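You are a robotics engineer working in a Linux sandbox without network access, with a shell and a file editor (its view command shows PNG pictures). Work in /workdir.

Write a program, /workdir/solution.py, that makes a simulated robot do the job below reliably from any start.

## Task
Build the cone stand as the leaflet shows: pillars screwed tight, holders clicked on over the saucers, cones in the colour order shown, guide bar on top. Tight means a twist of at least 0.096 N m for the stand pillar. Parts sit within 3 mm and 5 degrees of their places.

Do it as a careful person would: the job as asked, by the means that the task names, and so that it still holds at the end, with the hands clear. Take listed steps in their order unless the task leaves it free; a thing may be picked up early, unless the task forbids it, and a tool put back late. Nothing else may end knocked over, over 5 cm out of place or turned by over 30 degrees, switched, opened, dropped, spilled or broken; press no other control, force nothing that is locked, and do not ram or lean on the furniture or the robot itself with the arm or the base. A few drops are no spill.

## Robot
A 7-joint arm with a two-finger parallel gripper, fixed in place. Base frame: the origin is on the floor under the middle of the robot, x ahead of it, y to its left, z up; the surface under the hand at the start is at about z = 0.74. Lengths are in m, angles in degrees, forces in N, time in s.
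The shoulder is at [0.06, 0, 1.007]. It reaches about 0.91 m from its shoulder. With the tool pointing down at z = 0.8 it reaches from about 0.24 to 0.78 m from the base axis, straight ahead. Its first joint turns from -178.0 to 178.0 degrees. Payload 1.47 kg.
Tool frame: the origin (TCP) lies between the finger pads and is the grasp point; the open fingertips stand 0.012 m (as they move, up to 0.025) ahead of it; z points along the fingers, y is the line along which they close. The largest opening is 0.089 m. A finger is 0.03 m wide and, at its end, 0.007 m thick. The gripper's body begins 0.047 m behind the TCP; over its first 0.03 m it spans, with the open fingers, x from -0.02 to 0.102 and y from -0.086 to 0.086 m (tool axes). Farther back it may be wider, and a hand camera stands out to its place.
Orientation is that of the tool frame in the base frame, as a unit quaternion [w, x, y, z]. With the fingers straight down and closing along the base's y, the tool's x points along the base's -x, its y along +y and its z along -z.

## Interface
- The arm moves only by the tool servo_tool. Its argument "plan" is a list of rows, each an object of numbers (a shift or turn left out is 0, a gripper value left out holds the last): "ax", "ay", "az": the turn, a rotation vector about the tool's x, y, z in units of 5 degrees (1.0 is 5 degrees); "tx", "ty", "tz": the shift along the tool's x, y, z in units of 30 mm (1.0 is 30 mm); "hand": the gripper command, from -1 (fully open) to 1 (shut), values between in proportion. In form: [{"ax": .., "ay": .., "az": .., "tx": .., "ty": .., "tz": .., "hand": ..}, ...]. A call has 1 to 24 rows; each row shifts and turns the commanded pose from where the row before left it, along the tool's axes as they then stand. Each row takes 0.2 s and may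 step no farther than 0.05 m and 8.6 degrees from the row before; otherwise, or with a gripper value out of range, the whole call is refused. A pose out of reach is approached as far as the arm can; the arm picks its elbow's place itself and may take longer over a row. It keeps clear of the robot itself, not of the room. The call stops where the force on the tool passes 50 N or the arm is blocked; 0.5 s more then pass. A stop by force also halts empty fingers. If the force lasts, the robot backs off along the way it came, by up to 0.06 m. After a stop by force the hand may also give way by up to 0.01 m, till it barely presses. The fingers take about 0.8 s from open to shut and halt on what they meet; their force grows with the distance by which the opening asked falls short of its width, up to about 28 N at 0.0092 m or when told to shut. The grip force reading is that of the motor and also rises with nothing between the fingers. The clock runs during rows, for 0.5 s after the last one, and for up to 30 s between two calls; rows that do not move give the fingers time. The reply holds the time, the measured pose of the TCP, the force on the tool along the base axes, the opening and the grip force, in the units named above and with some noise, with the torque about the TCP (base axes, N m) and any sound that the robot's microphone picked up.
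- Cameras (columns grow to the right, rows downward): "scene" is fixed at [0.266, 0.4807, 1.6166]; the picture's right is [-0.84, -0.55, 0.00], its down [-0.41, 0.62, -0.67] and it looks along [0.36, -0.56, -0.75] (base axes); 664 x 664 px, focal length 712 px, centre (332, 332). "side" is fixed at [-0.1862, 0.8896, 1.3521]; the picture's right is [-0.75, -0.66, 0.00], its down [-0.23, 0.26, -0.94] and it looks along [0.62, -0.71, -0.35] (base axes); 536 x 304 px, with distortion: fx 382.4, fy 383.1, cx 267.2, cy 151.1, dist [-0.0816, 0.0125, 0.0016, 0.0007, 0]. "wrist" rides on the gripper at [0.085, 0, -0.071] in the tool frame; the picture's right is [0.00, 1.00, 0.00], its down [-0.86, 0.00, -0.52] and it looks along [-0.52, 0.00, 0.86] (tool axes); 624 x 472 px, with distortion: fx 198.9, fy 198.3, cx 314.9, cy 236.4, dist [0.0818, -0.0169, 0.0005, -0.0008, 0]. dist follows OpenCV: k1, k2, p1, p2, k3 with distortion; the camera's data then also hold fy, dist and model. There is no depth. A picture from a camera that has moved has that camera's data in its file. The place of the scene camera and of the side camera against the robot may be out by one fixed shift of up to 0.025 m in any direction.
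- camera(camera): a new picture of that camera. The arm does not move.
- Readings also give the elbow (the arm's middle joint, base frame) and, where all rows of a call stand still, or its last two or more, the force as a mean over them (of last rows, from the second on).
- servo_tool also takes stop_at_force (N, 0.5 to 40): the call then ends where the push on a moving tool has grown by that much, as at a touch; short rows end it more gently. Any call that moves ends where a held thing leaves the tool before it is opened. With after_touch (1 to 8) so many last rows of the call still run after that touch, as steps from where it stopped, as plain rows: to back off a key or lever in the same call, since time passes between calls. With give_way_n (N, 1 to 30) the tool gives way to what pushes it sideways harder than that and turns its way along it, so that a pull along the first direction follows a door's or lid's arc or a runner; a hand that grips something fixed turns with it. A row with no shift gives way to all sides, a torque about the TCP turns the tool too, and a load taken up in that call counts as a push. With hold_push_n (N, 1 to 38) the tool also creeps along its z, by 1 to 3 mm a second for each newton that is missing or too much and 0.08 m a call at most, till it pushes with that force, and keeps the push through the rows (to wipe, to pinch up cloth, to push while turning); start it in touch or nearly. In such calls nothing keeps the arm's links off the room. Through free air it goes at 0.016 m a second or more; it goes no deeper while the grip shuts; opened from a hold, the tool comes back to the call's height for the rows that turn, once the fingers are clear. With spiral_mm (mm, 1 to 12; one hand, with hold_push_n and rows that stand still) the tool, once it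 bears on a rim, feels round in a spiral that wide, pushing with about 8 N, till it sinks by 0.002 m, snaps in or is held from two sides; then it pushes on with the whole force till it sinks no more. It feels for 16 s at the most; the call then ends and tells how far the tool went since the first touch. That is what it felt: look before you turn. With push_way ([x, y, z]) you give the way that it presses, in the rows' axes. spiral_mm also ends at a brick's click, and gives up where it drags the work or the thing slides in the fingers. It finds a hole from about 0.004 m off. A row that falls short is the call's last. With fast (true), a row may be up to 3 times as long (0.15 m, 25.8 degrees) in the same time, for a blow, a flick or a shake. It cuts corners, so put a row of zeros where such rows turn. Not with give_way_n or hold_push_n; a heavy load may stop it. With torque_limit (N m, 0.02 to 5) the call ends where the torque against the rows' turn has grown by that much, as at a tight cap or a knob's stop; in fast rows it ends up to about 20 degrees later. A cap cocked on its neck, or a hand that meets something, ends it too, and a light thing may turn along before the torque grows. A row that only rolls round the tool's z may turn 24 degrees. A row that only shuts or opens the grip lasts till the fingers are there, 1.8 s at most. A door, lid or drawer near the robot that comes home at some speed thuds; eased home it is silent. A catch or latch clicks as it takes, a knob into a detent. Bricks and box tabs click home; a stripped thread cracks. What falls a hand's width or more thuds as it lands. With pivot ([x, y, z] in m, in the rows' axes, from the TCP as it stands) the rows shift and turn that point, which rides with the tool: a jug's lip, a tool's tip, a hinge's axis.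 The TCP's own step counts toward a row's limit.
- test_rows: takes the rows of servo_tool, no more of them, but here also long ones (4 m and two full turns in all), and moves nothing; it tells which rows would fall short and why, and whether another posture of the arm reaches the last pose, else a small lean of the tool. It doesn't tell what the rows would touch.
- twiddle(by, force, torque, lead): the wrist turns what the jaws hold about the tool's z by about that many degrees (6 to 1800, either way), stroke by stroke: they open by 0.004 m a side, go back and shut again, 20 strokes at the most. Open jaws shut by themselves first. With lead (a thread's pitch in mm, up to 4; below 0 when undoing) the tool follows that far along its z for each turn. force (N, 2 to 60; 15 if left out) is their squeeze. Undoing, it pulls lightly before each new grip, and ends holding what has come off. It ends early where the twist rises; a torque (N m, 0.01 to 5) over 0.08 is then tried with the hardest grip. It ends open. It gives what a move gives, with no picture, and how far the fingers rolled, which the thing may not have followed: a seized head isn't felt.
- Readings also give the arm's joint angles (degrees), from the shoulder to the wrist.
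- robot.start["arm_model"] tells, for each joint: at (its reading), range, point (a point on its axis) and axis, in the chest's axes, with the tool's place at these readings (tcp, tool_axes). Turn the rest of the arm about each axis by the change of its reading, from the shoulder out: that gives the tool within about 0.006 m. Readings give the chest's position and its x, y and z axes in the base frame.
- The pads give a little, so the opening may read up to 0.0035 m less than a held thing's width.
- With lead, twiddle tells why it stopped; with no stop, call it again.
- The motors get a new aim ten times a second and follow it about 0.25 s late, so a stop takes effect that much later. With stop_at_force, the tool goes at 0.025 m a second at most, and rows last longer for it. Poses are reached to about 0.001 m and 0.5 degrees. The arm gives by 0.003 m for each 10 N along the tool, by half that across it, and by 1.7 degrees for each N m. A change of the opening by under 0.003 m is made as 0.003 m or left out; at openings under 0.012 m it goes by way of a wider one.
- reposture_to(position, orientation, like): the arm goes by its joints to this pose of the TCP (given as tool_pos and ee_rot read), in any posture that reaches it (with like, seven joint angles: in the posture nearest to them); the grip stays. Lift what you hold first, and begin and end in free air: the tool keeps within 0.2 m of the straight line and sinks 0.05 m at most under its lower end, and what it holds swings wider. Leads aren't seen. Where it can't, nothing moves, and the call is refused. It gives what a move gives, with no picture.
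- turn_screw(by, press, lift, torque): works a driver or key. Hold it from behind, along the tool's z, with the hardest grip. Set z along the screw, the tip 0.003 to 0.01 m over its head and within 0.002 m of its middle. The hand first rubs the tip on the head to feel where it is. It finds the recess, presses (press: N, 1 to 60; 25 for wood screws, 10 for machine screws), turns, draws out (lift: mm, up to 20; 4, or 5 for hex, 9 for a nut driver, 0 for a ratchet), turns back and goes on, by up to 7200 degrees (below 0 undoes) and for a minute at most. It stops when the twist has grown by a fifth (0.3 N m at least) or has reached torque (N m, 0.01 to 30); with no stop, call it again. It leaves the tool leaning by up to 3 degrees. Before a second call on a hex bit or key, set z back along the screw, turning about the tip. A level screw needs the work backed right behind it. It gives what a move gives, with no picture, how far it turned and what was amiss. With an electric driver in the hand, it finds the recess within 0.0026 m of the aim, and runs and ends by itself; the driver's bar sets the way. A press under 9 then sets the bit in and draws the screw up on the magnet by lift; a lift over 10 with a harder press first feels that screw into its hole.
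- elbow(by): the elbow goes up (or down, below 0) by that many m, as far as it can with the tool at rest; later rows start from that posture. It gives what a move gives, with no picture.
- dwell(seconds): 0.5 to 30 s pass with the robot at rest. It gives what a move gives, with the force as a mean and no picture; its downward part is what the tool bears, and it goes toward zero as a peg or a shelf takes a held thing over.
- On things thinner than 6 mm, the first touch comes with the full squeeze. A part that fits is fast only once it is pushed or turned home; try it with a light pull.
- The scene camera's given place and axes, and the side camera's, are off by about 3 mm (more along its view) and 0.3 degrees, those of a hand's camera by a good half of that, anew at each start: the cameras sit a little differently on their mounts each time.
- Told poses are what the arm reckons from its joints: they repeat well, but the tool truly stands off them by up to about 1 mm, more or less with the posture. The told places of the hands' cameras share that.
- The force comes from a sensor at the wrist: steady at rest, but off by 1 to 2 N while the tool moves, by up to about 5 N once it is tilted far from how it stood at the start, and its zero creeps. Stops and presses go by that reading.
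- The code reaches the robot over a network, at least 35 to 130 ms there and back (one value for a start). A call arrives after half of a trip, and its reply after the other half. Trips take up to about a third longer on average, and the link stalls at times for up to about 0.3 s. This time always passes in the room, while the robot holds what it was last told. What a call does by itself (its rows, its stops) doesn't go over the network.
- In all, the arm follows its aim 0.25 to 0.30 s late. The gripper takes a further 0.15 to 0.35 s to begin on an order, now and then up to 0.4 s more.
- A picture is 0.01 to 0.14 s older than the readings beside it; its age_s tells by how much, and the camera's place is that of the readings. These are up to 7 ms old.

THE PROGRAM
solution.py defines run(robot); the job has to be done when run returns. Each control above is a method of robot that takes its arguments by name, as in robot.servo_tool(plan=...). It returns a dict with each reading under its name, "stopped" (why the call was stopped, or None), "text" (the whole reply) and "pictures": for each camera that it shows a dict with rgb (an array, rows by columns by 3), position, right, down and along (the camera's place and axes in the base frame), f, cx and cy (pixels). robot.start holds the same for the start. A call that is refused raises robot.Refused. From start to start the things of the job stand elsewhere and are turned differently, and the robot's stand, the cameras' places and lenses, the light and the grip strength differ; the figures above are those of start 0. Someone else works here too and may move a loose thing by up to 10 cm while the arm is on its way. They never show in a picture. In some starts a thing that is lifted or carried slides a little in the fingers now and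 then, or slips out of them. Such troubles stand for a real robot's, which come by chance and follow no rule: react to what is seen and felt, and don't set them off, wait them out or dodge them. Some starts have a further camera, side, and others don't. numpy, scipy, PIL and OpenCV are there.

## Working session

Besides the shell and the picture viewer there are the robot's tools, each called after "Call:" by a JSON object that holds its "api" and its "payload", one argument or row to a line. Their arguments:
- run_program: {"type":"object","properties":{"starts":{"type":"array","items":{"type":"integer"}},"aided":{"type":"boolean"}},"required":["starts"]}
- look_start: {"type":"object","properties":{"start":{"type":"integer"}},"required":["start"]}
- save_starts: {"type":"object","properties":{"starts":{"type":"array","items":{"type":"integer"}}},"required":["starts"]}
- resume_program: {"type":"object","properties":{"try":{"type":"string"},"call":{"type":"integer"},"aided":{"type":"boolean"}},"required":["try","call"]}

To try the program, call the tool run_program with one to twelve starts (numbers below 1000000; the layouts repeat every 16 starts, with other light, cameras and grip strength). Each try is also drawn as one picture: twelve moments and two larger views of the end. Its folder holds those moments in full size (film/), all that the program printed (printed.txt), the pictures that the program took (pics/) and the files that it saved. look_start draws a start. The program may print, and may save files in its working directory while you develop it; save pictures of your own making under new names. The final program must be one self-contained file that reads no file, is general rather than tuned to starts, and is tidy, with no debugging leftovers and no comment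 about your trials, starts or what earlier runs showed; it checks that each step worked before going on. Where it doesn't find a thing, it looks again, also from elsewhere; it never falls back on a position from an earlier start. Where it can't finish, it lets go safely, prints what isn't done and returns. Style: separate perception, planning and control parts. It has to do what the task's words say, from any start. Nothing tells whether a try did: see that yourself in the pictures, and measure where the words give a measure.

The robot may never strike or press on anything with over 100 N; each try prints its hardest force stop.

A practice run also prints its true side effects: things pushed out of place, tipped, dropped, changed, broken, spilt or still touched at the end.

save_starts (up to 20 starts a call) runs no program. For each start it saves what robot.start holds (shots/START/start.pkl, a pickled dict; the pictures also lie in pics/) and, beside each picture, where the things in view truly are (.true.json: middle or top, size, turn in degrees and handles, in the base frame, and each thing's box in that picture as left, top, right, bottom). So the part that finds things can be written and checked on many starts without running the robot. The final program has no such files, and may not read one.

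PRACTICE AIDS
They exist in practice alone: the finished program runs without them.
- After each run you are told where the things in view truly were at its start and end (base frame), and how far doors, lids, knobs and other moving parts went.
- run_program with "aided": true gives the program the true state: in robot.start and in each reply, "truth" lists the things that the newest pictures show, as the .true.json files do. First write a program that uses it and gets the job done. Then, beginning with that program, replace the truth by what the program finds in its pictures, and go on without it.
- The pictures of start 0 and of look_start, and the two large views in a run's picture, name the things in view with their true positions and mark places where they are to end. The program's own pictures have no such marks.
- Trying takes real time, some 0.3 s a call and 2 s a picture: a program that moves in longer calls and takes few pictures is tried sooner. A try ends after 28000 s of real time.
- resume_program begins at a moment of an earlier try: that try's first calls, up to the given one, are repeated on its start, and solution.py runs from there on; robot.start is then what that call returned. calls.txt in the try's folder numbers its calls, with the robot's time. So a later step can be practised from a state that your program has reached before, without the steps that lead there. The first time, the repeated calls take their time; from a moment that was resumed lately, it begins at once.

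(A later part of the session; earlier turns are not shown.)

```bash
cd /workdir && cat src/g_job.py
```

```text
# ======================================================================================
# The job
# ======================================================================================

SURVEY = [(0.40, azimuth, 1.02, 25) for azimuth in (-35, 0, 35)]  # radius, azimuth, height, lean
SURVEY += [(0.66, azimuth, 1.0, 18) for azimuth in (35, 0, -35)]
UNFLIPPING = [(0.55, 1.15, 40), (0.6, 1.15, 55), (0.62, 1.3, 70)]  # radius, height, lean: a straight wrist
TIGHT_TORQUE = 0.13
LEAST_TURN = 720.0  # a pillar that stops sooner has jammed on its thread
LEAD_INS = {"pillar": 0.005, "holder": 0.030}  # how far over their seats they stand till fastened
PECKS = lathe((0, 0), sides=1) + lathe((0.0016, 0), (0.0032, 0), sides=6) + [
    apply(turn("z", 30), offset) for offset in lathe((0.0028, 0), sides=6)]  # round a pin, to find it
MOST_TROUBLES, MOST_MOVES = 20, 90


def survey_pose(radius, azimuth, height, lean, aside=0):
    return around_shoulder(radius, azimuth + aside, height) @ pointing(0, lean)


def free_pose(tool):
    """A pose high over the table, on the side where the tool is."""
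    return survey_pose(0.42, np.clip(bearing(tool[:3, 3] - SHOULDER), -35, 35), 1.06, 0)


def is_at(part, place):
    return distance(part.pose, place) < 0.003 and part.tilt < 6


class Builder:
    def __init__(self, robot):
        self.arm, self.scene = Arm(robot), Scene()
        self.planner = Planner(self.scene, Chain(robot.start, self.arm.tool))
        self.asides = itertools.cycle((0, 10, -10))
        self.colours = None
        self.move = None  # the one under way
        self.stale = False  # whether the table has to be looked over again
        self.unfastened = None  # a part that stands on the base, yet to be screwed or pressed home
        self.turned = 0.0  # how far that part has been screwed
        self.dead_ends = 0  # how often no move was found

    # ----- looking and travelling -----

    def has_lost_grip(self):
        return self.scene.held and self.arm.opening < self.move.grip.width - 0.008

    def check_grip(self):
        if self.has_lost_grip():
            raise Trouble(f"the {self.scene.held.kind.name} has slipped")

    def look(self):
        self.check_grip()
        view = self.arm.view()
        if self.scene.held:
            self.scene.track_held(view)
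            view.leave_out(self.scene.held)
        return view

    def watch(self):
        """A new view, which must agree with what is known of the loose parts."""
        view = self.look()
        if part := self.scene.moved_part(view):
            raise Moved(f"the {part.kind.name} has left its place")
        return view

    def watch_base(self, earlier=()):
        view = self.watch()
        if not self.scene.track_base([*earlier, view]):
            raise Moved("the base is not where it was")
        return view

    def travel(self, goal):
        legs = self.planner.route(self.arm.tool, goal, self.arm.opening, self.arm.joints)
        if legs is None:
            raise Trouble("there is no clear way for the hand")
        self.arm.traverse([tool for leg in legs for tool in leg + leg[-1:]])

    def untwist(self):
        """Brings the arm back to its plain posture, high over the table."""
        arm = self.arm
        if not arm.is_twisted():
            return
        free = shift(z=0.08 if self.scene.held else 0.0) @ free_pose(arm.tool)
        try:
            self.travel(lifted(arm.tool, free[2, 3]) if arm.is_flipped() else free)
        except Trouble:
            self.check_grip()
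        arm.climb(free[2, 3] - 0.02)
        if not arm.reposture(free):
            azimuth = bearing(free[:3, 3] - SHOULDER)
            if any(arm.reposture(survey_pose(radius, azimuth, *rest)) for radius, *rest in UNFLIPPING):
                arm.reposture(free)

    def survey(self):
        """Views of the whole table, from other places than the last time."""
        views, aside = [], next(self.asides)
        for place in SURVEY[:3 if self.scene.held else 6]:
            self.travel(survey_pose(*place, aside))
            views.append(self.look())
        return views

    def base_views(self):
        views = []
        for heading in (-90, 0, 90):
            place = shift(*self.scene.one("base").middle[:2], 1.0)
            self.travel(place @ pointing(heading, 10) @ shift(-0.02))
            views.append(self.look())
        return views

    def explore(self):
        """Finds all things, calibrates the camera on them and reads the leaflet."""
        scene, views = self.scene, []
        self.arm.reposture(free_pose(self.arm.tool))
        for _ in range(3):
            views = views[-9:] + self.survey()
            scene.take_stock(views)
            base, leaflet = scene.one("base"), scene.one("leaflet")
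            if base and leaflet:
                views += self.base_views()
                scene.calibrate(views)
                scene.take_stock(views)
                self.colours = read_colour_order(leaflet, views) or self.colours
            if self.colours and not scene.missing():
                break
        if not self.colours:
            raise Trouble("the base was not found, or the leaflet could not be read")

    # ----- handling one part -----

    def close_in(self, move):
        """Brings the open hand over a part, looking at it twice; returns the pose to grasp it in."""
        part, arm = move.part, self.arm
        self.untwist()
        arm.open_to(move.opening)
        views, tool = [], move.pick
        for height in (0.11, 0.04):
            hover = lifted(tool, tool[2, 3] + height)
            if views:
                arm.move([hover], 0.015)
            else:
                self.travel(hover)
            views.append(self.watch())
            if not self.scene.refine(part, views):
                raise Moved(f"the {part.kind.name} is not where it was")
            part.pose = spun_like(part, move.pick @ move.grip.in_tool)
            tool = part.pose @ inverse(move.grip.in_tool)
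        return tool, views

    def pick(self, move, seats):
        """Takes a part, unless a close look shows it the other way round, or already on a seat."""
        part, arm = move.part, self.arm
        tool, views = self.close_in(move)
        if self.scene.tell_ends(part, views):
            return
        for name, seat in seats:
            seated = self.scene.one("base").pose @ seat
            if name == part.kind.name and name not in LEAD_INS and is_at(part, seated):
                part.seat = seat
                return
        arm.align(shift(z=arm.tool[2, 3] - tool[2, 3]) @ tool)
        self.planner.setbacks.append(tool)
        if arm.lower(tool) > 0.003:
            raise Trouble(f"the hand met something on its way to the {part.kind.name}")
        arm.shut()
        if abs(arm.opening - move.grip.width) > 0.005:
            arm.open_to(max(move.opening, arm.opening + 0.01))
            raise Trouble(f"the fingers did not get the {part.kind.name}")
        self.planner.setbacks.pop()
        self.move, move.origin = move, part.pose
        self.scene.grasp(part, arm.tool)
        arm.lift(0.04)
        self.look()

    def release(self, play):
        self.check_grip()
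        self.arm.open_to(self.arm.opening + play)
        self.scene.release(self.arm.tool)

    def bring_over(self, move, height):
        """Carries the held part to just over that height above its goal; returns the goal."""
        arm, views = self.arm, []
        for stage in range(3):
            goal = self.planner.goal_of(move, arm.tool if stage else None)
            if goal is None:
                raise Trouble(f"there is no room to put the {move.part.kind.name} down as it is held")
            tool = goal @ inverse(self.scene.in_tool)
            hover = lifted(tool, tool[2, 3] + height + (0.008 if stage else 0.035))
            if stage == 0 or angle_between(hover[:3, 0], arm.tool[:3, 0]) > 12:
                self.travel(hover)
            elif stage == 1 and (left := arm.lower(hover)) > 0.002:
                self.scene.note_sag(arm.tool, left + 0.008)
                arm.lift(0.008)
            else:
                arm.align(hover)
            if stage < 2:
                views.append(self.watch() if move.goals else self.watch_base(views))
        return goal

    def set_down(self, move):
        part, goal = move.part, self.bring_over(move, 0.0)
        if self.arm.lower(shift(z=-0.008) @ goal @ inverse(self.scene.in_tool), 3.0) > 0.016:
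            raise Moved(f"the {part.kind.name} met something on its way down")
        self.release(0.018)
        part.pose, part.slack = goal, FLAT
        self.arm.rise(0.06)
        self.stale = move.failures > 0 or min(abs(part.tilt - tilt) for tilt in part.kind.level_tilts) > 3

    def thread_on(self, tool, entry, lead_in):
        """Lowers the held part along its pin, whose tip meets it at entry over the tool's goal."""
        goal, on_pin = shift(z=-0.003) @ tool, 0.003 + (entry + lead_in) / 2
        left = self.arm.lower(goal)
        for count, offset in enumerate(PECKS):
            self.check_grip()
            if left < lead_in + 0.008 or (left < on_pin and count >= 2):
                break
            left = self.arm.peck(pose(offset) @ goal)
        return left < on_pin

    def find_stud(self, tool):
        """Pecks about with the held pillar till it sinks deeper than where it met the stud's top."""
        goal = shift(z=-0.003) @ tool
        top = self.arm.peck(goal @ shift(y=0.004))
        for offset in PECKS:
            self.check_grip()
            sunk = top - self.arm.peck(pose(offset) @ goal)
            if abs(sunk) > 0.003:  # if it is higher, it has slid; if much deeper, it is beside the stud
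                return 0 < sunk < 0.0075
            top -= min(sunk, 0)
        return False

    def mount(self, move):
        part, base, name = move.part, self.scene.one("base"), family(move.part.kind)
        entry, lead_in = ENTRY_HEIGHTS[name] - move.seat[2, 3], LEAD_INS.get(name, 0.0)
        goal = self.bring_over(move, entry)
        tool = goal @ inverse(self.scene.in_tool)
        if not (self.find_stud(tool) if name == "pillar" else self.thread_on(tool, entry, lead_in)):
            raise Trouble(f"the {part.kind.name} did not go on")
        self.release(0.022 if name == "pillar" else 0.012)
        if not part.kind.round:
            move.seat = inverse(base.pose) @ goal
        if lead_in:
            self.note_unfastened(move)
        else:
            self.arm.rise(0.07)
            if not self.scene.confirm_seated(part, move.seat, self.watch_base()):
                raise Trouble(f"the {part.kind.name} is not seen on its seat")
            part.seat = move.seat
            self.scene.follow_base()

    def note_unfastened(self, move):
        move.part.seat = move.seat @ shift(z=LEAD_INS[move.part.kind.name])
        self.unfastened, self.turned = move.part, 0.0
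        self.scene.follow_base()

    def fasten(self, part):
        home = self.screw_tight(part) if part.kind.name == "pillar" else self.click_home(part)
        part.seat, self.unfastened = self.move.seat if home else None, None
        self.scene.follow_base()
        if not home:
            raise Trouble(f"the {part.kind.name} could not be fastened")
        self.arm.rise(0.07)
        self.watch_base()

    def screw_tight(self, pillar):
        """Turns a pillar down by its head till the torque rises; False if it never does."""
        arm = self.arm
        if distance(arm.tool, self.planner.screwing_pose(pillar)) > 0.005 or not arm.is_set_to_roll():
            arm.rise(0.07)
            arm.open_to(0.04)
            self.travel(shift(z=0.06) @ self.planner.screwing_pose(pillar))
            self.watch_base()
            tool = self.planner.screwing_pose(pillar)
            arm.align(shift(z=arm.tool[2, 3] - tool[2, 3]) @ tool)
            if arm.lower(tool) > 0.003:
                raise Trouble("the hand met something on its way to the pillar")
        for _ in range(5):
            angle, tight = arm.screw(1800, TIGHT_TORQUE)
            self.turned += angle
            if tight and self.turned > LEAST_TURN:
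                return True
            if tight:
                arm.screw(-self.turned - 120, 2 * TIGHT_TORQUE)
                self.turned = 0.0
        return False

    def click_home(self, holder):
        """Presses a holder down with the shut fingertips; False if it is not on its spindle."""
        arm, base = self.arm, self.scene.one("base")
        arm.rise(0.04)
        arm.shut()
        tool = self.planner.press_pose(base.pose @ self.move.seat, holder)
        if tool is None:
            raise Trouble("there is no room to press the holder")
        self.travel(shift(z=0.045) @ tool)
        arm.align(shift(z=0.04) @ tool)
        arm.lower(shift(z=-0.002) @ tool)
        if arm.tool[2, 3] > tool[2, 3] + 0.003:
            snapped = arm.press()
            if arm.tool[2, 3] > tool[2, 3] + 0.003:
                raise Trouble("the holder does not go home")
            if snapped:
                return True
        arm.rise(0.07)
        return self.scene.confirm_seated(holder, self.move.seat, self.look())

    # ----- when things go wrong -----

    def let_go(self):
        """Opens the hand; what it may still hold is first lowered onto whatever lies under it."""
        arm, holding = self.arm, self.arm.opening > 0.002
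        if holding:
            arm.lower(shift(z=TABLE + 0.02 - arm.tool[2, 3]) @ arm.tool, 2.0)
        arm.open_to(arm.opening + 0.025)
        self.scene.release(arm.tool)
        if holding:
            arm.rise(0.06)

    def shove_free(self, parts):
        """Moves a part that cannot be gripped a little way, with the shut fingertips."""
        arm, shoves = self.arm, list(filter(None, map(self.planner.plan_shove, parts)))
        if not shoves:
            return
        _, part, tool, way = min(shoves, key=lambda shove: shove.cost)
        self.planner.setbacks.append(tool)
        self.untwist()
        arm.shut()
        self.travel(lifted(tool, tool[2, 3] + 0.06))
        before = part.middle
        if self.scene.refine(part, [self.watch()]):
            tool = pose(part.middle - before) @ tool
            arm.align(shift(z=0.02) @ tool)
            if arm.lower(tool) < 0.01:
                arm.shove(way)

    def leave_caught(self):
        """Lets go of a part that cannot be lifted; if it has taken hold on a pin, it stays there."""
        part, base = self.scene.held, self.scene.one("base")
        self.release(0.02)
        for name, seat in self.open_steps()[0]:
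            if name in LEAD_INS and np.linalg.norm((part.pose - base.pose @ seat)[:2, 3]) < 0.01:
                self.move.seat = seat
                self.note_unfastened(self.move)

    def recover(self, trouble):
        """Gets the hand clear; looks the table over again, unless a held part only needs a new try."""
        arm, scene, move = self.arm, self.scene, self.move
        if isinstance(trouble, Caught):
            self.leave_caught()
        if scene.held and not self.has_lost_grip():
            arm.lift(0.05)
        else:
            arm.follow([lifted(arm.tool, arm.tool[2, 3] + 0.05)], 0.012)
        if self.has_lost_grip():
            self.let_go()
        self.untwist()
        if self.stale or isinstance(trouble, Moved) or not scene.held:
            self.look_over()
        if scene.held:
            self.planner.setbacks.append(move.pick)
            move.failures += 1
            move.goals = self.planner.goals_after_failure(move)

    def look_over(self):
        """Finds the loose things anew; a part that fell may also have landed on its pin."""
        self.stale, base = True, self.scene.one("base")
        hints = [Thing(KINDS[name], base.pose @ seat @ shift(z=LEAD_INS.get(name, 0.0)))
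                 for name, seat in self.open_steps()[0]]
        views = self.survey()
        self.scene.take_stock(views, hints)
        if self.scene.missing() and not self.scene.held:
            self.scene.take_stock(views + self.survey() + self.base_views(), hints)
        self.stale = False

    def give_up(self):
        """Puts down what the hand holds, and takes the hand clear."""
        arm = self.arm
        if self.scene.held:
            try:
                self.move.goals = self.planner.flat_goals(self.scene.held)
                self.set_down(self.move)
            except Trouble:
                self.let_go()
        arm.follow([lifted(arm.tool, max(arm.tool[2, 3], 1.0))], 0.012)

    # ----- the steps -----

    def steps(self):
        """The leaflet's steps, each a list of (kind of part, its seat in the frame of the base)."""
        steps = [[("pillar", at) for at in STUDS], [("saucer", at) for at in SPINDLES],
                 [("holder", at) for at in SPINDLES],
                 [(colour + " cone", at) for colour, at in zip(self.colours, SPINDLES)],
                 [("bar", SPINDLES[1])]]
        return [[(name, shift(*at, SEAT_HEIGHTS[family(KINDS[name])])) for name, at in step]
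                for step in steps]

    def open_steps(self):
        """The steps that are not done yet, with the seats that are still empty."""
        steps = [[(name, seat) for name, seat in step
                  if not any(distance(part.seat, seat) < 0.001 for part in self.scene.mounted(name))]
                 for step in self.steps()]
        return [step for step in steps if step]

    def advance(self, seats):
        """Makes the easiest move towards filling one of the seats."""
        if not (self.scene.held or self.unfastened):
            first = {name: seat for name, seat in seats[::-1]}
            moves = [self.planner.plan(part, seat) for name, seat in first.items()
                     for part in self.scene.loose(name)]
            if not any(moves):
                self.dead_ends += 1
                if self.dead_ends > 1:
                    self.shove_free([part for name in first for part in self.scene.loose(name)])
                raise Trouble("no part for the next step is found within reach")
            self.pick(min(filter(None, moves), key=lambda move: move.cost), seats)
        if self.scene.held:
            (self.set_down if self.move.goals else self.mount)(self.move)
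        if self.unfastened:
            self.fasten(self.unfastened)

    def build(self):
        self.explore()
        troubles, trouble = 0, None
        for _ in range(MOST_MOVES):
            if not self.open_steps():
                self.arm.follow([lifted(self.arm.tool, self.arm.tool[2, 3] + 0.08)], 0.02)
                return
            try:
                if trouble:
                    self.recover(trouble)
                elif self.stale:
                    self.look_over()
                else:
                    self.advance(self.open_steps()[0])
                trouble = None
            except Trouble as new_trouble:
                troubles, trouble = troubles + 1, new_trouble
                if troubles > MOST_TROUBLES:
                    raise
        raise Trouble("it takes too many moves")

    def undone(self):
        if not self.colours:
            return ["all parts"]
        return [name for step in self.open_steps() for name, _ in step]


def run(robot):
    builder = Builder(robot)
    try:
        builder.build()
    except (Trouble, robot.Refused) as reason:
        builder.give_up()
        print(f"Stopped: {reason}. Not mounted: {', '.join(builder.undone()) or 'nothing'}.")
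    else:
        print("The cone stand is built.")
```

```bash
cd /workdir && cat src/a_geometry.py src/b_kit.py src/c_robot.py
```

```text
"""Builds a cone stand from its loose parts with one arm, a gripper and the wrist camera.

Sections: geometry, the kit, the robot's shape, perception, planning, control, the job.
Lengths are in metres, angles in degrees, and poses are 4 x 4 matrices in the base frame.
"""
import collections
import functools
import itertools
import re
from dataclasses import dataclass

import cv2
import numpy as np
from scipy import ndimage
from scipy.spatial import ConvexHull
from scipy.spatial.transform import Rotation

# ======================================================================================
# Geometry
# ======================================================================================

UP = np.array([0.0, 0.0, 1.0])


def pose(position=(0, 0, 0), rotation=np.eye(3)):
    result = np.eye(4)
    result[:3, :3], result[:3, 3] = rotation, position
    return result


def shift(x=0.0, y=0.0, z=0.0):
    return pose((x, y, z))


def turn(axis, angle):
    """A pure rotation about "x", "y" or "z"."""
    i, j = {"x": (1, 2), "y": (2, 0), "z": (0, 1)}[axis]
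    cos, sin = np.cos(np.radians(angle)), np.sin(np.radians(angle))
    result = np.eye(4)
    result[i, i], result[i, j], result[j, i], result[j, j] = cos, -sin, sin, cos
    return result


def inverse(frame):
    return pose(-frame[:3, 3] @ frame[:3, :3], frame[:3, :3].T)


def apply(frame, points):
    return np.asarray(points) @ frame[:3, :3].T + frame[:3, 3]


def unit(vectors):
    return vectors / np.maximum(np.linalg.norm(vectors, axis=-1, keepdims=True), 1e-12)


def wrap(angle):
    return (angle + 180.0) % 360.0 - 180.0


def bearing(vector):
    return np.degrees(np.arctan2(vector[1], vector[0]))


def angle_between(a, b):
    return np.degrees(np.arccos(np.clip(unit(a) @ unit(b), -1, 1)))


def distance(a, b):
    return np.linalg.norm(a[:3, 3] - b[:3, 3])


def rotation_between(a, b):
    """The rotation vector (radians, in the axes of a) that turns pose a into pose b."""
    return cv2.Rodrigues(a[:3, :3].T @ b[:3, :3])[0].ravel()


def nudged(frame, step):
    """The pose after a shift step[:3] and a rotation step[3:] (radians) in its own axes."""
    return frame @ pose(step[:3], cv2.Rodrigues(np.array(step[3:], float))[0])


def blend(a, b, share):
    """The pose that share of the straight way from a to b."""
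    rotation = a[:3, :3] @ cv2.Rodrigues(share * rotation_between(a, b))[0]
    return pose(a[:3, 3] + share * (b[:3, 3] - a[:3, 3]), rotation)


class Solid:
    """A convex polyhedron. If it has a colour, its edges are used to find it in pictures."""

    def __init__(self, corners, colour=None):
        self.corners, self.colour = np.array(corners, float), colour
        hull = ConvexHull(self.corners)
        planes = np.unique(hull.equations.round(6) + 0.0, axis=0)
        self.normals, self.offsets = planes[:, :3], planes[:, 3]
        spacing = np.clip(np.ptp(self.corners, axis=0).max() / 30, 0.003, 0.008)
        samples = []
        for face, neighbours in enumerate(hull.neighbors):
            for other in neighbours[neighbours > face]:
                first, second = hull.equations[[face, other], :3]
                if first @ second > 0.9999:
                    continue
                a, b = self.corners[np.intersect1d(*hull.simplices[[face, other]])]
                count = max(1, round(np.linalg.norm(b - a) / spacing))
                samples += [(a + (b - a) * (k + 0.5) / count, unit(b - a), first, second)
                            for k in range(count)]
        self.edge_points, self.edge_ways, *self.edge_faces = np.transpose(samples, (1, 0, 2))
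        self.edge_sharp = np.sum(self.edge_faces[0] * self.edge_faces[1], axis=1) < 0.7

    def gap(self, points):
        """A lower bound of each point's distance; below zero inside."""
        return (points @ self.normals.T + self.offsets).max(axis=-1)

    def hides(self, points, eye, margin):
        """Whether the solid, grown by margin, lies between each point and the eye."""
        start = points @ self.normals.T + self.offsets - margin
        slope = (eye - points) @ self.normals.T + 1e-12
        crossing = -start / slope
        enter = np.where(slope < 0, crossing, 0.0).max(axis=1)
        leave = np.where(slope > 0, crossing, 1.0).min(axis=1)
        return np.maximum(enter, 0) < np.minimum(leave, 1)


class Ring:
    """A circular edge on a part's upper face, such as the mouth of a hole."""

    def __init__(self, radius, height, x=0.0):
        self.outward = np.array(lathe((1, 0), sides=12 if radius < 0.01 else 28))
        self.points = (x, 0, height) + radius * self.outward
        self.ways = np.cross(UP, self.outward)


def block(length, width, bottom, top):
    return list(itertools.product((-length / 2, length / 2), (-width / 2, width / 2), (bottom, top)))


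def lathe(*rings, sides=28, at=(0.0, 0.0)):
    """Corners of a body of revolution about z, from rings of (radius, height)."""
    angles = np.arange(sides) * 2 * np.pi / sides
    return [(at[0] + r * np.cos(a), at[1] + r * np.sin(a), z) for r, z in rings for a in angles]
# ======================================================================================
# The kit: shapes of the parts, each in its own frame (origin at its foot, z along its axis)
# ======================================================================================

TABLE = 0.74
BOARD_THICKNESS = 0.009
BASE_TOP = 0.016
SPINDLES = [(x, 0.005) for x in (-0.075, 0.0, 0.075)]  # left to right, lettering in front
STUDS = [(x, 0.005) for x in (-0.128, 0.128)]
PEGS = [(0.02, -0.005), (0.10, -0.005), (-0.02, 0.005), (-0.10, 0.005)]  # for either way round
SPINDLE_TOP, STUD_TOP = 0.068, 0.025
PILLAR_SHOULDER, PILLAR_LENGTH = 0.165, 0.180
THREAD_PITCH = 1.25  # mm
LEAFLET_SIZE, LEAFLET_LEAN = (0.42, 0.297), 29.5
LEAFLET_FACE = shift(z=0.004) @ turn("x", 90 - LEAFLET_LEAN)  # x to the reader's right, y up the page
CONE_COLOURS = ("red", "teal", "yellow")


@dataclass
class Rest:
    """One way in which a thing lies on the table, and how the search for it goes."""
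    frame: np.ndarray  # the thing's pose over the point of the table under its middle
    slices: tuple  # heights over the table at which its cross-section is sought
    yaws: tuple = (0,)
    flips: tuple = (0,)  # further turns that look alike in cross-section
    slack: tuple = (0.006, 3.0)  # how far its height and tilt may differ from this rest
    cue: str = None  # what to seek, if not its colour


@dataclass
class Kind:
    name: str
    count: int
    solids: list
    rests: list
    round: bool = False
    level_tilts: tuple = (0.0,)  # the tilts at which it rests on a level surface
    rings: tuple = ()

    def __post_init__(self):
        self.colour = self.solids[0].colour
        self.least_match = 0.11 if self.colour in CONE_COLOURS else 0.16  # yarn has soft edges
        self.loose = self.colour not in ("white", "wood")  # a part that goes onto the base
        self.plate = not self.loose and self.name != "leaflet"
        self.bulk = self.solids[1 if self.name == "leaflet" else 0]
        self.corners = np.vstack([solid.corners for solid in self.solids])
        self.middle = (self.corners.min(axis=0) + self.corners.max(axis=0)) / 2
        self.radius = np.linalg.norm(self.corners - self.middle, axis=1).max()


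def lying(length, height, tilt):
    """Pose of a round part on its side, with its middle at that height."""
    return shift(z=height) @ turn("y", tilt) @ shift(z=-length / 2)


def make_kinds():
    half, whole = tuple(range(0, 180, 15)), tuple(range(0, 360, 20))
    fine = tuple(range(0, 180, 3))
    between = BOARD_THICKNESS / 2
    width, height = LEAFLET_SIZE
    page = apply(LEAFLET_FACE @ shift(y=height / 2), block(width, height, -0.002, 0))
    prop = [(x, y, z) for x in (-0.205, 0.205) for y, z in ((0.002, 0), (0.193, 0), (0.135, 0.235))]
    kinds = [
        Kind("leaflet", 1, [Solid(page, "white"), Solid(prop)],
             [Rest(shift(), (0.012, 0.04, 0.08), tuple(range(0, 360, 3)), slack=(0.001, 1.0))]),
        Kind("pillar board", 1,
             [Solid(block(0.30, 0.21, 0, BOARD_THICKNESS), "wood")]
             + [Solid(lathe((0.003, BOARD_THICKNESS), (0.003, 0.018), sides=6, at=at)) for at in PEGS],
             [Rest(shift(), (0.008,), fine, slack=(0.001, 0.1))]),
        Kind("cone board", 1, [Solid(block(0.29, 0.20, 0, BOARD_THICKNESS), "wood")],
             [Rest(shift(), (0.008,), fine, slack=(0.001, 0.1))]),
        Kind("base", 1,
             [Solid(block(0.30, 0.11, 0, BASE_TOP), "white")]
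             + [Solid(lathe((0.003, BASE_TOP), (0.003, SPINDLE_TOP), sides=8, at=at))
                for at in SPINDLES]
             + [Solid(lathe((0.004, BASE_TOP), (0.004, STUD_TOP), sides=8, at=at)) for at in STUDS],
             [Rest(shift(), (0.015,), fine, slack=(0.001, 0.1))]),
        Kind("bar", 1, [Solid(block(0.28, 0.02, 0, 0.008), "black")],
             [Rest(shift(z=z), (z + 0.006,), fine, slack=(0.005, 2.0)) for z in (0.017, 0.003)],
             False, (0.0, 90.0),
             [Ring(0.0064, 0.0085, x) for x, _ in SPINDLES] + [Ring(0.004, 0.008, x) for x, _ in STUDS]),
        Kind("saucer", 3, [Solid(lathe((0.0284, 0), (0.0288, 0.012)), "black")],
             [Rest(shift(z=0.007), (0.014,), slack=(0.006, 12.0))], True, (0.0, 180.0),
             [Ring(0.0042, 0.0026), Ring(0.0263, 0.012)]),
        Kind("holder", 3, [Solid(lathe((0.017, 0), (0.0118, 0.05)), "grey")],
             [Rest(lying(0.05, 0.015 + between, 95.7), (0.02,), half, (0, 180)),
              Rest(shift(z=between), (0.012, 0.03, 0.046))], True, (0.0, 95.8),
             [Ring(0.0027, 0.05)])]
    for colour in CONE_COLOURS:
        kinds.append(Kind(
            colour + " cone", 1,
            [Solid(lathe((0.021, 0.008), (0.0275, 0.0135), (0.0205, 0.0855), (0.013, 0.089)), colour),
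             Solid(lathe((0.023, 0), (0.023, 0.003)), "plain"),
             Solid(lathe((0.0125, 0.089), (0.0116, 0.1)), "plain")],
            [Rest(shift(z=0.007), (0.025, 0.055, 0.085))]
            + [Rest(lying(0.1, z, tilt), (z,), half, (0, 180), (0.008, 12.0))
               for z, tilt in ((0.025, 95.6), (0.038, 82.0))], True, (0.0, 95.6)))
    kinds.append(Kind(
        "pillar", 2,
        [Solid(lathe((0.0098, 0), (0.0098, PILLAR_SHOULDER), sides=6), "plain"),
         Solid(lathe((0.0035, PILLAR_SHOULDER), (0.0035, PILLAR_LENGTH - 0.004), (0.002, PILLAR_LENGTH),
                     sides=8), "plain")],
        [Rest(shift(z=BOARD_THICKNESS), (0.03, 0.055, 0.08, 0.105, 0.13, 0.155),
              flips=(0, 20, 40), slack=(0.004, 0.5), cue="upright edges"),
         Rest(lying(PILLAR_SHOULDER, 0.0085 + between, 90) @ turn("z", 30), (0.014,), fine, (0, 180),
              (0.006, 6.0), "pale")], level_tilts=(0.0, 90.0)))
    return {kind.name: kind for kind in kinds}


KINDS = make_kinds()


@dataclass(eq=False)
class Thing:
    kind: Kind
    pose: np.ndarray
    match: float = 0.0  # the share of its outline that the pictures confirmed
    support: float = 0.0  # the same for all its edges, inner ones too
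    slack: tuple = (0.002, 3.0)  # how unsure its height and its tilt are
    seat: np.ndarray = None  # once mounted, its pose in the frame of the base

    @property
    def middle(self):
        return apply(self.pose, self.kind.middle)

    @property
    def tilt(self):
        return angle_between(self.pose[:3, 2], UP)

    @property
    def attitude(self):
        return "upright" if self.tilt < 45 else "lying" if self.tilt < 135 else "upturned"

    def gap(self, points):
        local = apply(inverse(self.pose), points)
        return np.min([solid.gap(local) for solid in self.kind.solids], axis=0)
# ======================================================================================
# The robot's shape and joints
# ======================================================================================

OPEN = 0.089


def fingertip_reach(opening):
    """How far the fingertips stand ahead of the TCP; they swing on 55 mm links."""
    return np.sqrt(0.055 ** 2 - (opening / 2 - 0.009) ** 2) - 0.030


@functools.lru_cache(maxsize=None)
def finger_spheres(opening):
    """Both fingers with their links, as rows of (x, y, z, radius) in the tool frame."""
    pad, tip = opening / 2, fingertip_reach(opening)
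    swing = np.arcsin((pad - 0.009) / 0.055) + np.radians(24)
    knee = np.array([0.035 + 0.044 * np.sin(swing), -0.092 + 0.044 * np.cos(swing)])
    chain = np.array([(0.035, -0.092), knee, (pad + 0.022, tip - 0.060), (pad + 0.011, tip - 0.047)])
    spheres = [(x, pad + y, tip, 0.0) for x in (-0.015, 0.015) for y in (0, 0.007)]
    spheres += [(x, pad + 0.0035, tip - back, 0.0035)
                for x in np.linspace(-0.0115, 0.0115, 5) for back in (0.0035, 0.009)]
    spheres += [(x, pad + 0.007, tip - back, 0.007)
                for x in (-0.008, 0, 0.008) for back in (0.016, 0.024, 0.032, 0.04)]
    spheres += [(0, *(a + share * (b - a)), 0.013)
                for a, b in zip(chain, chain[1:]) for share in (0.5, 1.0)]
    return np.vstack([spheres, np.array(spheres) * (1, -1, 1, 1)])


HAND_BODY = np.array(
    [(x, y, -0.054, 0.008) for x in (-0.014, 0.014) for y in np.linspace(-0.04, 0.04, 11)]
    + [(0, y, -0.067, 0.021) for y in np.linspace(-0.032, 0.032, 5)]
    + [(0, y, -0.088, 0.032) for y in (-0.021, 0, 0.021)]
    + [(0, y, z, 0.039) for y in (-0.015, 0.015) for z in (-0.112, -0.138)]
    + [(0, 0, z, 0.046) for z in (-0.17, -0.2, -0.23)]
    + [(0, -0.04, -0.165, 0.018)]
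    + [(-0.043, y, z, 0.016) for y in (-0.007, 0.007) for z in (-0.093, -0.111)])
CAMERA_BODY = np.array([(0.092, 0, -0.075, 0.02), (0.088, 0, -0.09, 0.02), (0.06, 0, -0.108, 0.014)])


def hand_spheres(opening):
    return np.vstack([finger_spheres(round(min(opening, OPEN), 3)), HAND_BODY, CAMERA_BODY])


SHOULDER = np.array([0.06, 0.0, 1.007])
UPPER_ARM, FOREARM, FOREARM_BEND = 0.2977, 0.3512, np.radians(12.75)
WRIST_BEHIND, WRIST_ASIDE = 0.247, 0.076
LAST_JOINT_RANGE = 155.0
LEAST_SPARE, PLANNED_SPARE = 0.001, 0.006  # of the arm's reach: on the way, and at a pose to work in

Posture = collections.namedtuple("Posture", "spheres last_joint spare strain")


def arm_posture(tools):
    """The elbow-up posture for an array of tool poses, with the reach that it has to spare."""
    def dot(a, b):
        return np.sum(a * b, axis=1, keepdims=True)

    axis = tools[:, :3, 2]
    flange = tools[:, :3, 3] - WRIST_BEHIND * axis
    outward = aside = unit((flange - SHOULDER) * (1, 1, 0))
    for _ in range(5):
        wrist = flange - WRIST_ASIDE * aside
        span = np.linalg.norm(wrist - SHOULDER, axis=1, keepdims=True)
        along = (wrist - SHOULDER) / span
        above = unit(UP - along[:, 2:] * along)
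        ahead = np.clip((span ** 2 + UPPER_ARM ** 2 - FOREARM ** 2) / (2 * span), -UPPER_ARM, UPPER_ARM)
        elbow = SHOULDER + ahead * along + np.sqrt(UPPER_ARM ** 2 - ahead ** 2) * above
        chord = unit(wrist - elbow)
        forearm = (np.cos(FOREARM_BEND) * chord
                   + np.sin(FOREARM_BEND) * np.cross(np.cross(along, above), chord))
        straight = dot(forearm, axis)
        aside = unit(forearm - straight * axis)
    last = np.degrees(np.arctan2(-dot(aside, tools[:, :3, 1]), dot(aside, tools[:, :3, 0])))
    facing = dot(aside, outward)
    spare = np.min([UPPER_ARM + FOREARM - span, dot(wrist - SHOULDER, outward) - 0.145,
                    0.991 - straight, (straight + 0.78) / 5, (facing + 0.03) / 5], axis=0)
    strain = (0.4 * (last / LAST_JOINT_RANGE) ** 2 + 0.5 * (1 - facing)
              + 5 * np.maximum(straight - 0.8, 0))
    centres = [flange, (flange + wrist) / 2] + [wrist - back * forearm for back in (0, 0.07, 0.14, 0.21)]
    radii = np.tile([0.055, 0.06, 0.075, 0.07, 0.07, 0.07], (len(tools), 1))
    return Posture(np.dstack([np.stack(centres, axis=1), radii]), last[:, 0], spare[:, 0], strain[:, 0])


class Chain:
    """The arm's joints. It follows a way with their least motion, so its posture can drift."""

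    def __init__(self, start, tool):
        model, chest = start["arm_model"], pose(start["chest position"], np.transpose(start["chest axes"]))
        self.axes, self.points = unit(model["axis"] @ chest[:3, :3].T), apply(chest, model["point"])
        self.zero, self.tool, self.limits = np.array(model["at"]), tool, np.transpose(model["range"])

    def kinematics(self, angles):
        """The tool's pose, and its motion for each joint's."""
        frame, joints = np.eye(4), []
        for axis, point, angle in zip(self.axes, self.points, np.radians(angles - self.zero)):
            joints.append((frame[:3, :3] @ axis, apply(frame, point)))
            rotation = cv2.Rodrigues(axis * angle)[0]
            frame = frame @ pose(point - rotation @ point, rotation)
        tool, (axes, points) = frame @ self.tool, np.transpose(joints, (1, 0, 2))
        return tool, np.c_[np.cross(axes, tool[:3, 3] - points), axes].T

    def track(self, angles, poses):
        """The joint angles that the arm will pass through along the poses."""
        track = [np.array(angles, float)]
        for goal, share in itertools.product(poses, (0.5, 1.0)):
            tool, motions = self.kinematics(track[-1])
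            miss = np.r_[goal[:3, 3] - tool[:3, 3], tool[:3, :3] @ rotation_between(tool, goal)]
            step = motions.T @ np.linalg.solve(motions @ motions.T + 1e-4 * np.eye(6), share * miss)
            track.append(np.clip(track[-1] + np.degrees(step).clip(-25, 25), *self.limits))
        return np.array(track)

    def risk(self, angles, poses):
        """How near the wrist comes to flipping over or to a joint's limit along the poses."""
        track = self.track(angles, poses)
        return (0.1 * max(min(angles[5], 12) - track[:, 5].min(), 0)
                + 0.1 * max(np.abs(track[:, 6]).max() - max(abs(angles[6]), 166), 0)
                + 0.003 * max(abs(track[-1, 2]) - 20, 0))


def pointing(heading, lean=0.0):
    """The tool pointing down, with the camera's side towards heading and the tips leaning that way."""
    return turn("z", heading) @ turn("x", 180) @ turn("y", lean)


def around_shoulder(radius, azimuth, height):
    return shift(*SHOULDER[:2], height) @ turn("z", azimuth) @ shift(x=radius)
```

```bash
cd /workdir && cat src/f_control.py; cat build.py; cat lg.sh dl.sh
```

```text
# ======================================================================================
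# Control
# ======================================================================================

ROW_KEYS = ("tx", "ty", "tz", "ax", "ay", "az")
ROW_UNITS = np.r_[[0.030] * 3, np.radians([5.0] * 3)]
MOST_ROWS = 24
MOST_TWIST = 30.0
MOST_PULL = 5.0  # newtons; a harder pull would lift the base
PRESS_FORCES = (15.0, 22.0, 28.0, 33.0, 38.0, 38.0)
LAST_PUSH = 0.004  # of the arm's give, for some 12 N more
OUT_OF_REACH = "out of reach"


class Trouble(Exception):
    """A step did not go as planned."""


class Moved(Trouble):
    """A thing is no longer where it was seen."""


class Caught(Trouble):
    """The held part cannot be lifted."""


def stepwise(start, poses, stride):
    """The poses, with more put in between so that no row is longer than stride or turns too far."""
    steps = []
    for goal in poses:
        angle = np.degrees(np.linalg.norm(rotation_between(start, goal)))
        count = int(np.ceil(max(distance(start, goal) / stride, angle / 8.0, 1e-6)))
        steps += [blend(start, goal, (k + 1) / count) for k in range(count)]
        start = goal
    return steps


def row_between(a, b):
    step = np.r_[apply(inverse(a), b[:3, 3]), rotation_between(a, b)] / ROW_UNITS
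    return dict(zip(ROW_KEYS, map(float, step)))


class Arm:
    """Moves the tool and the fingers, and takes the wrist camera's pictures."""

    def __init__(self, robot):
        self.robot = robot
        self.note(robot.start)
        self.camera = Camera(robot.start["pictures"]["wrist"], self.tool)

    def note(self, reply):
        w, x, y, z = reply["ee_rot"]
        self.tool = pose(reply["tool_pos"], Rotation.from_quat((x, y, z, w)).as_matrix())
        self.opening, self.joints = reply["width"], reply["joint angles"]
        self.text = reply.get("text", "")
        self.stopped = reply.get("stopped") or (OUT_OF_REACH if OUT_OF_REACH in self.text else None)
        return self.stopped

    def servo(self, rows, **options):
        return self.note(self.robot.servo_tool(plan=rows, **options))

    def view(self):
        picture = self.robot.camera(camera="wrist")["pictures"]["wrist"]
        return View(self.camera, picture, self.tool[:3, 3], self.opening)

    def is_flipped(self):
        """Whether the wrist is bent the other way round than usual."""
        return abs(self.joints[4]) > 100 or self.joints[5] < 0

    def is_twisted(self):
        """Also, whether the upper arm has drifted round its own axis, as it does when upright."""
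        return self.is_flipped() or abs(self.joints[2]) > MOST_TWIST

    def reposture(self, tool):
        """Goes to a pose in free air with the elbow up; False if the arm finds no way there."""
        x, y, z, w = map(float, Rotation.from_matrix(tool[:3, :3]).as_quat())
        like = [float(bearing(tool[:3, 3] - SHOULDER)), -10, 0, 110, 0, 50, 0]
        try:
            self.note(self.robot.reposture_to(position=tool[:3, 3].tolist(), orientation=[w, x, y, z],
                                              like=like))
        except self.robot.Refused:
            return False
        return True

    def follow(self, poses, stride=0.04, **options):
        """Moves through the poses; returns why it was stopped, or None."""
        steps = stepwise(self.tool, poses, stride)
        for first in range(0, len(steps), MOST_ROWS - 2):
            chunk = stepwise(self.tool, steps[first:first + MOST_ROWS - 2], 0.045)[:MOST_ROWS]
            if self.servo(list(map(row_between, [self.tool] + chunk, chunk)), **options):
                break
        return self.stopped

    def move(self, poses, stride=0.04):
        if self.follow(poses, stride):
            raise Trouble("a move was stopped: " + self.stopped)

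    def traverse(self, poses):
        """Like move; if a joint comes to its limit, the arm comes back the way it went."""
        start, stop = self.tool, self.follow(poses)
        if stop == OUT_OF_REACH:
            reached = np.argmin([np.abs(tool - self.tool).sum() for tool in poses])
            self.follow(poses[:reached][::-1] + [start])
        if stop:
            raise Trouble("a move was stopped: " + stop)

    def align(self, goal):
        """Moves to a pose nearby and corrects what is left over."""
        for _ in range(3):
            miss = np.linalg.norm(((self.tool - goal)[:3, 3] * (1, 1, 0.3)))
            if miss < 0.0006 and np.abs(rotation_between(self.tool, goal)).max() < np.radians(0.35):
                break
            self.move([goal], 0.015)

    def lower(self, goal, force=4.0):
        """Goes gently to a pose, but no farther than a touch; returns the height still left."""
        self.follow([goal], 0.003, stop_at_force=force)
        return self.tool[2, 3] - goal[2, 3]

    def peck(self, goal):
        """Comes down towards a pose afresh from a little higher; returns the height still left."""
        self.lift(0.007)
        self.align(shift(z=self.tool[2, 3] - goal[2, 3]) @ goal)
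        return self.lower(goal)

    def rise(self, height):
        """Goes straight up by that much, or as far as the arm reaches."""
        self.move([lifted(self.tool, self.tool[2, 3] + height)], 0.012)

    def lift(self, height):
        """Like rise, with a part in the hand; comes back down if something holds the part back."""
        start = self.tool
        stop = self.follow([lifted(start, start[2, 3] + height)], 0.004, stop_at_force=MOST_PULL)
        if stop and "force" in stop:
            self.lower(start)
            raise Caught("the part is held back")
        if stop not in (None, OUT_OF_REACH):
            raise Trouble("a move was stopped: " + stop)

    def climb(self, height):
        """Goes straight up to a height, even where a joint at its limit turns the tool on the way."""
        for _ in range(8):
            rise = height - self.tool[2, 3]
            if rise < 0.005 or self.follow([shift(z=rise) @ self.tool], 0.025) != OUT_OF_REACH:
                break

    def shove(self, way):
        """Bears lightly on what the fingertips may touch, and goes along a way."""
        pressed = shift(z=-SHOVE_DEPTH) @ self.tool
        self.follow([pressed, pose(way) @ pressed], 0.004, stop_at_force=15.0)

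    def open_to(self, opening):
        self.servo([{"hand": float(np.clip(1 - 2 * opening / OPEN, -1, 1))}])

    def shut(self):
        self.open_to(0.0)

    def push(self, force, rows):
        """Pushes straight down with a steady force, giving way to the sides."""
        down = [float(value) for value in -self.tool[2, :3]]
        self.servo([{}] * rows, hold_push_n=force, push_way=down, give_way_n=1.0)

    def press(self):
        """Pushes down ever harder till something snaps in, then eases off; True if it snapped."""
        for force in PRESS_FORCES:
            self.push(force, 12)
            if "snap" in self.text:
                break
        else:
            self.follow([shift(z=-LAST_PUSH) @ self.tool], 0.0005)
        snapped = "snap" in self.text
        self.push(1.0, 8)
        return snapped

    def is_set_to_roll(self):
        """Whether the tool points straight down, with room in the last joint to either side."""
        return angle_between(self.tool[:3, 2], -UP) < 1.5 and abs(self.joints[6]) < 60

    def screw(self, angle, torque):
        """Turns the thing between the jaws, up to a torque; returns how far, and if it is tight."""
        self.note(self.robot.twiddle(by=angle, force=15, torque=torque,
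                                     lead=THREAD_PITCH * float(np.sign(angle))))
        rolled = re.search(r"fingers rolled: (-?[\d.]+)", self.text)
        return abs(float(rolled[1])) if rolled else 0.0, "rose to the torque" in self.text
import glob,sys
parts=[open(f).read().rstrip('\n') for f in sorted(glob.glob('/workdir/src/*.py'))]
txt='\n\n\n'.join(parts)+'\n'
open('/workdir/core.py','w').write(txt)
if len(sys.argv)>1:
    if sys.argv[1]=='final': open('/workdir/solution.py','w').write(txt)
    else:
        import os; res=sys.argv[2] if len(sys.argv)>2 else None
        open('/workdir/solution.py','w').write(txt+'\n\nRESUME = %r\nDROP = %s\nSEED = %s\n'%(res and '/workdir/'+res,os.environ.get('DROP','{}'),os.environ.get('SEED','0'))+''.join(open('/workdir/'+f).read() for f in sys.argv[1].split(',')))
#!/bin/bash
# compact log view
cut -c1-${W:-230} $1/log.txt | grep -v "servo_tool {} " | grep -v CHECKPOINT | sed -E "s/ +/ /g; s/servo_tool \{'stop_at_force': ([0-9.]+)\}/guard\1/; s/stopped in row [0-9]+: //; s/'//g; s/ True / /"
#!/bin/bash
# drops and troubles of a run, with what was found and picked next
for d in "$@"; do echo "== $d"; W=200 ./lg.sh $d | awk '/DROPPED|TROUBLE/{ if($0!~/test drop/) print; n=1; next} n&&/STOCK/{s=1; if($0!~/missing \[\]/) print; next} s&&(/MISSED/||(/ err /&&!/ v[0-9]/&&!/tilt 0\/0/)){print; next} n&&/PICK/{print; n=0; s=0}' | sed -E 's/^ [0-9]+ [0-9.]+ +(saucer|holder|pillar|bar|red|teal|yellow|MISSED)/      \1/; s/^ ([0-9]+) [0-9.]+/\1/' | cut -c1-${C:-110}; done
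```

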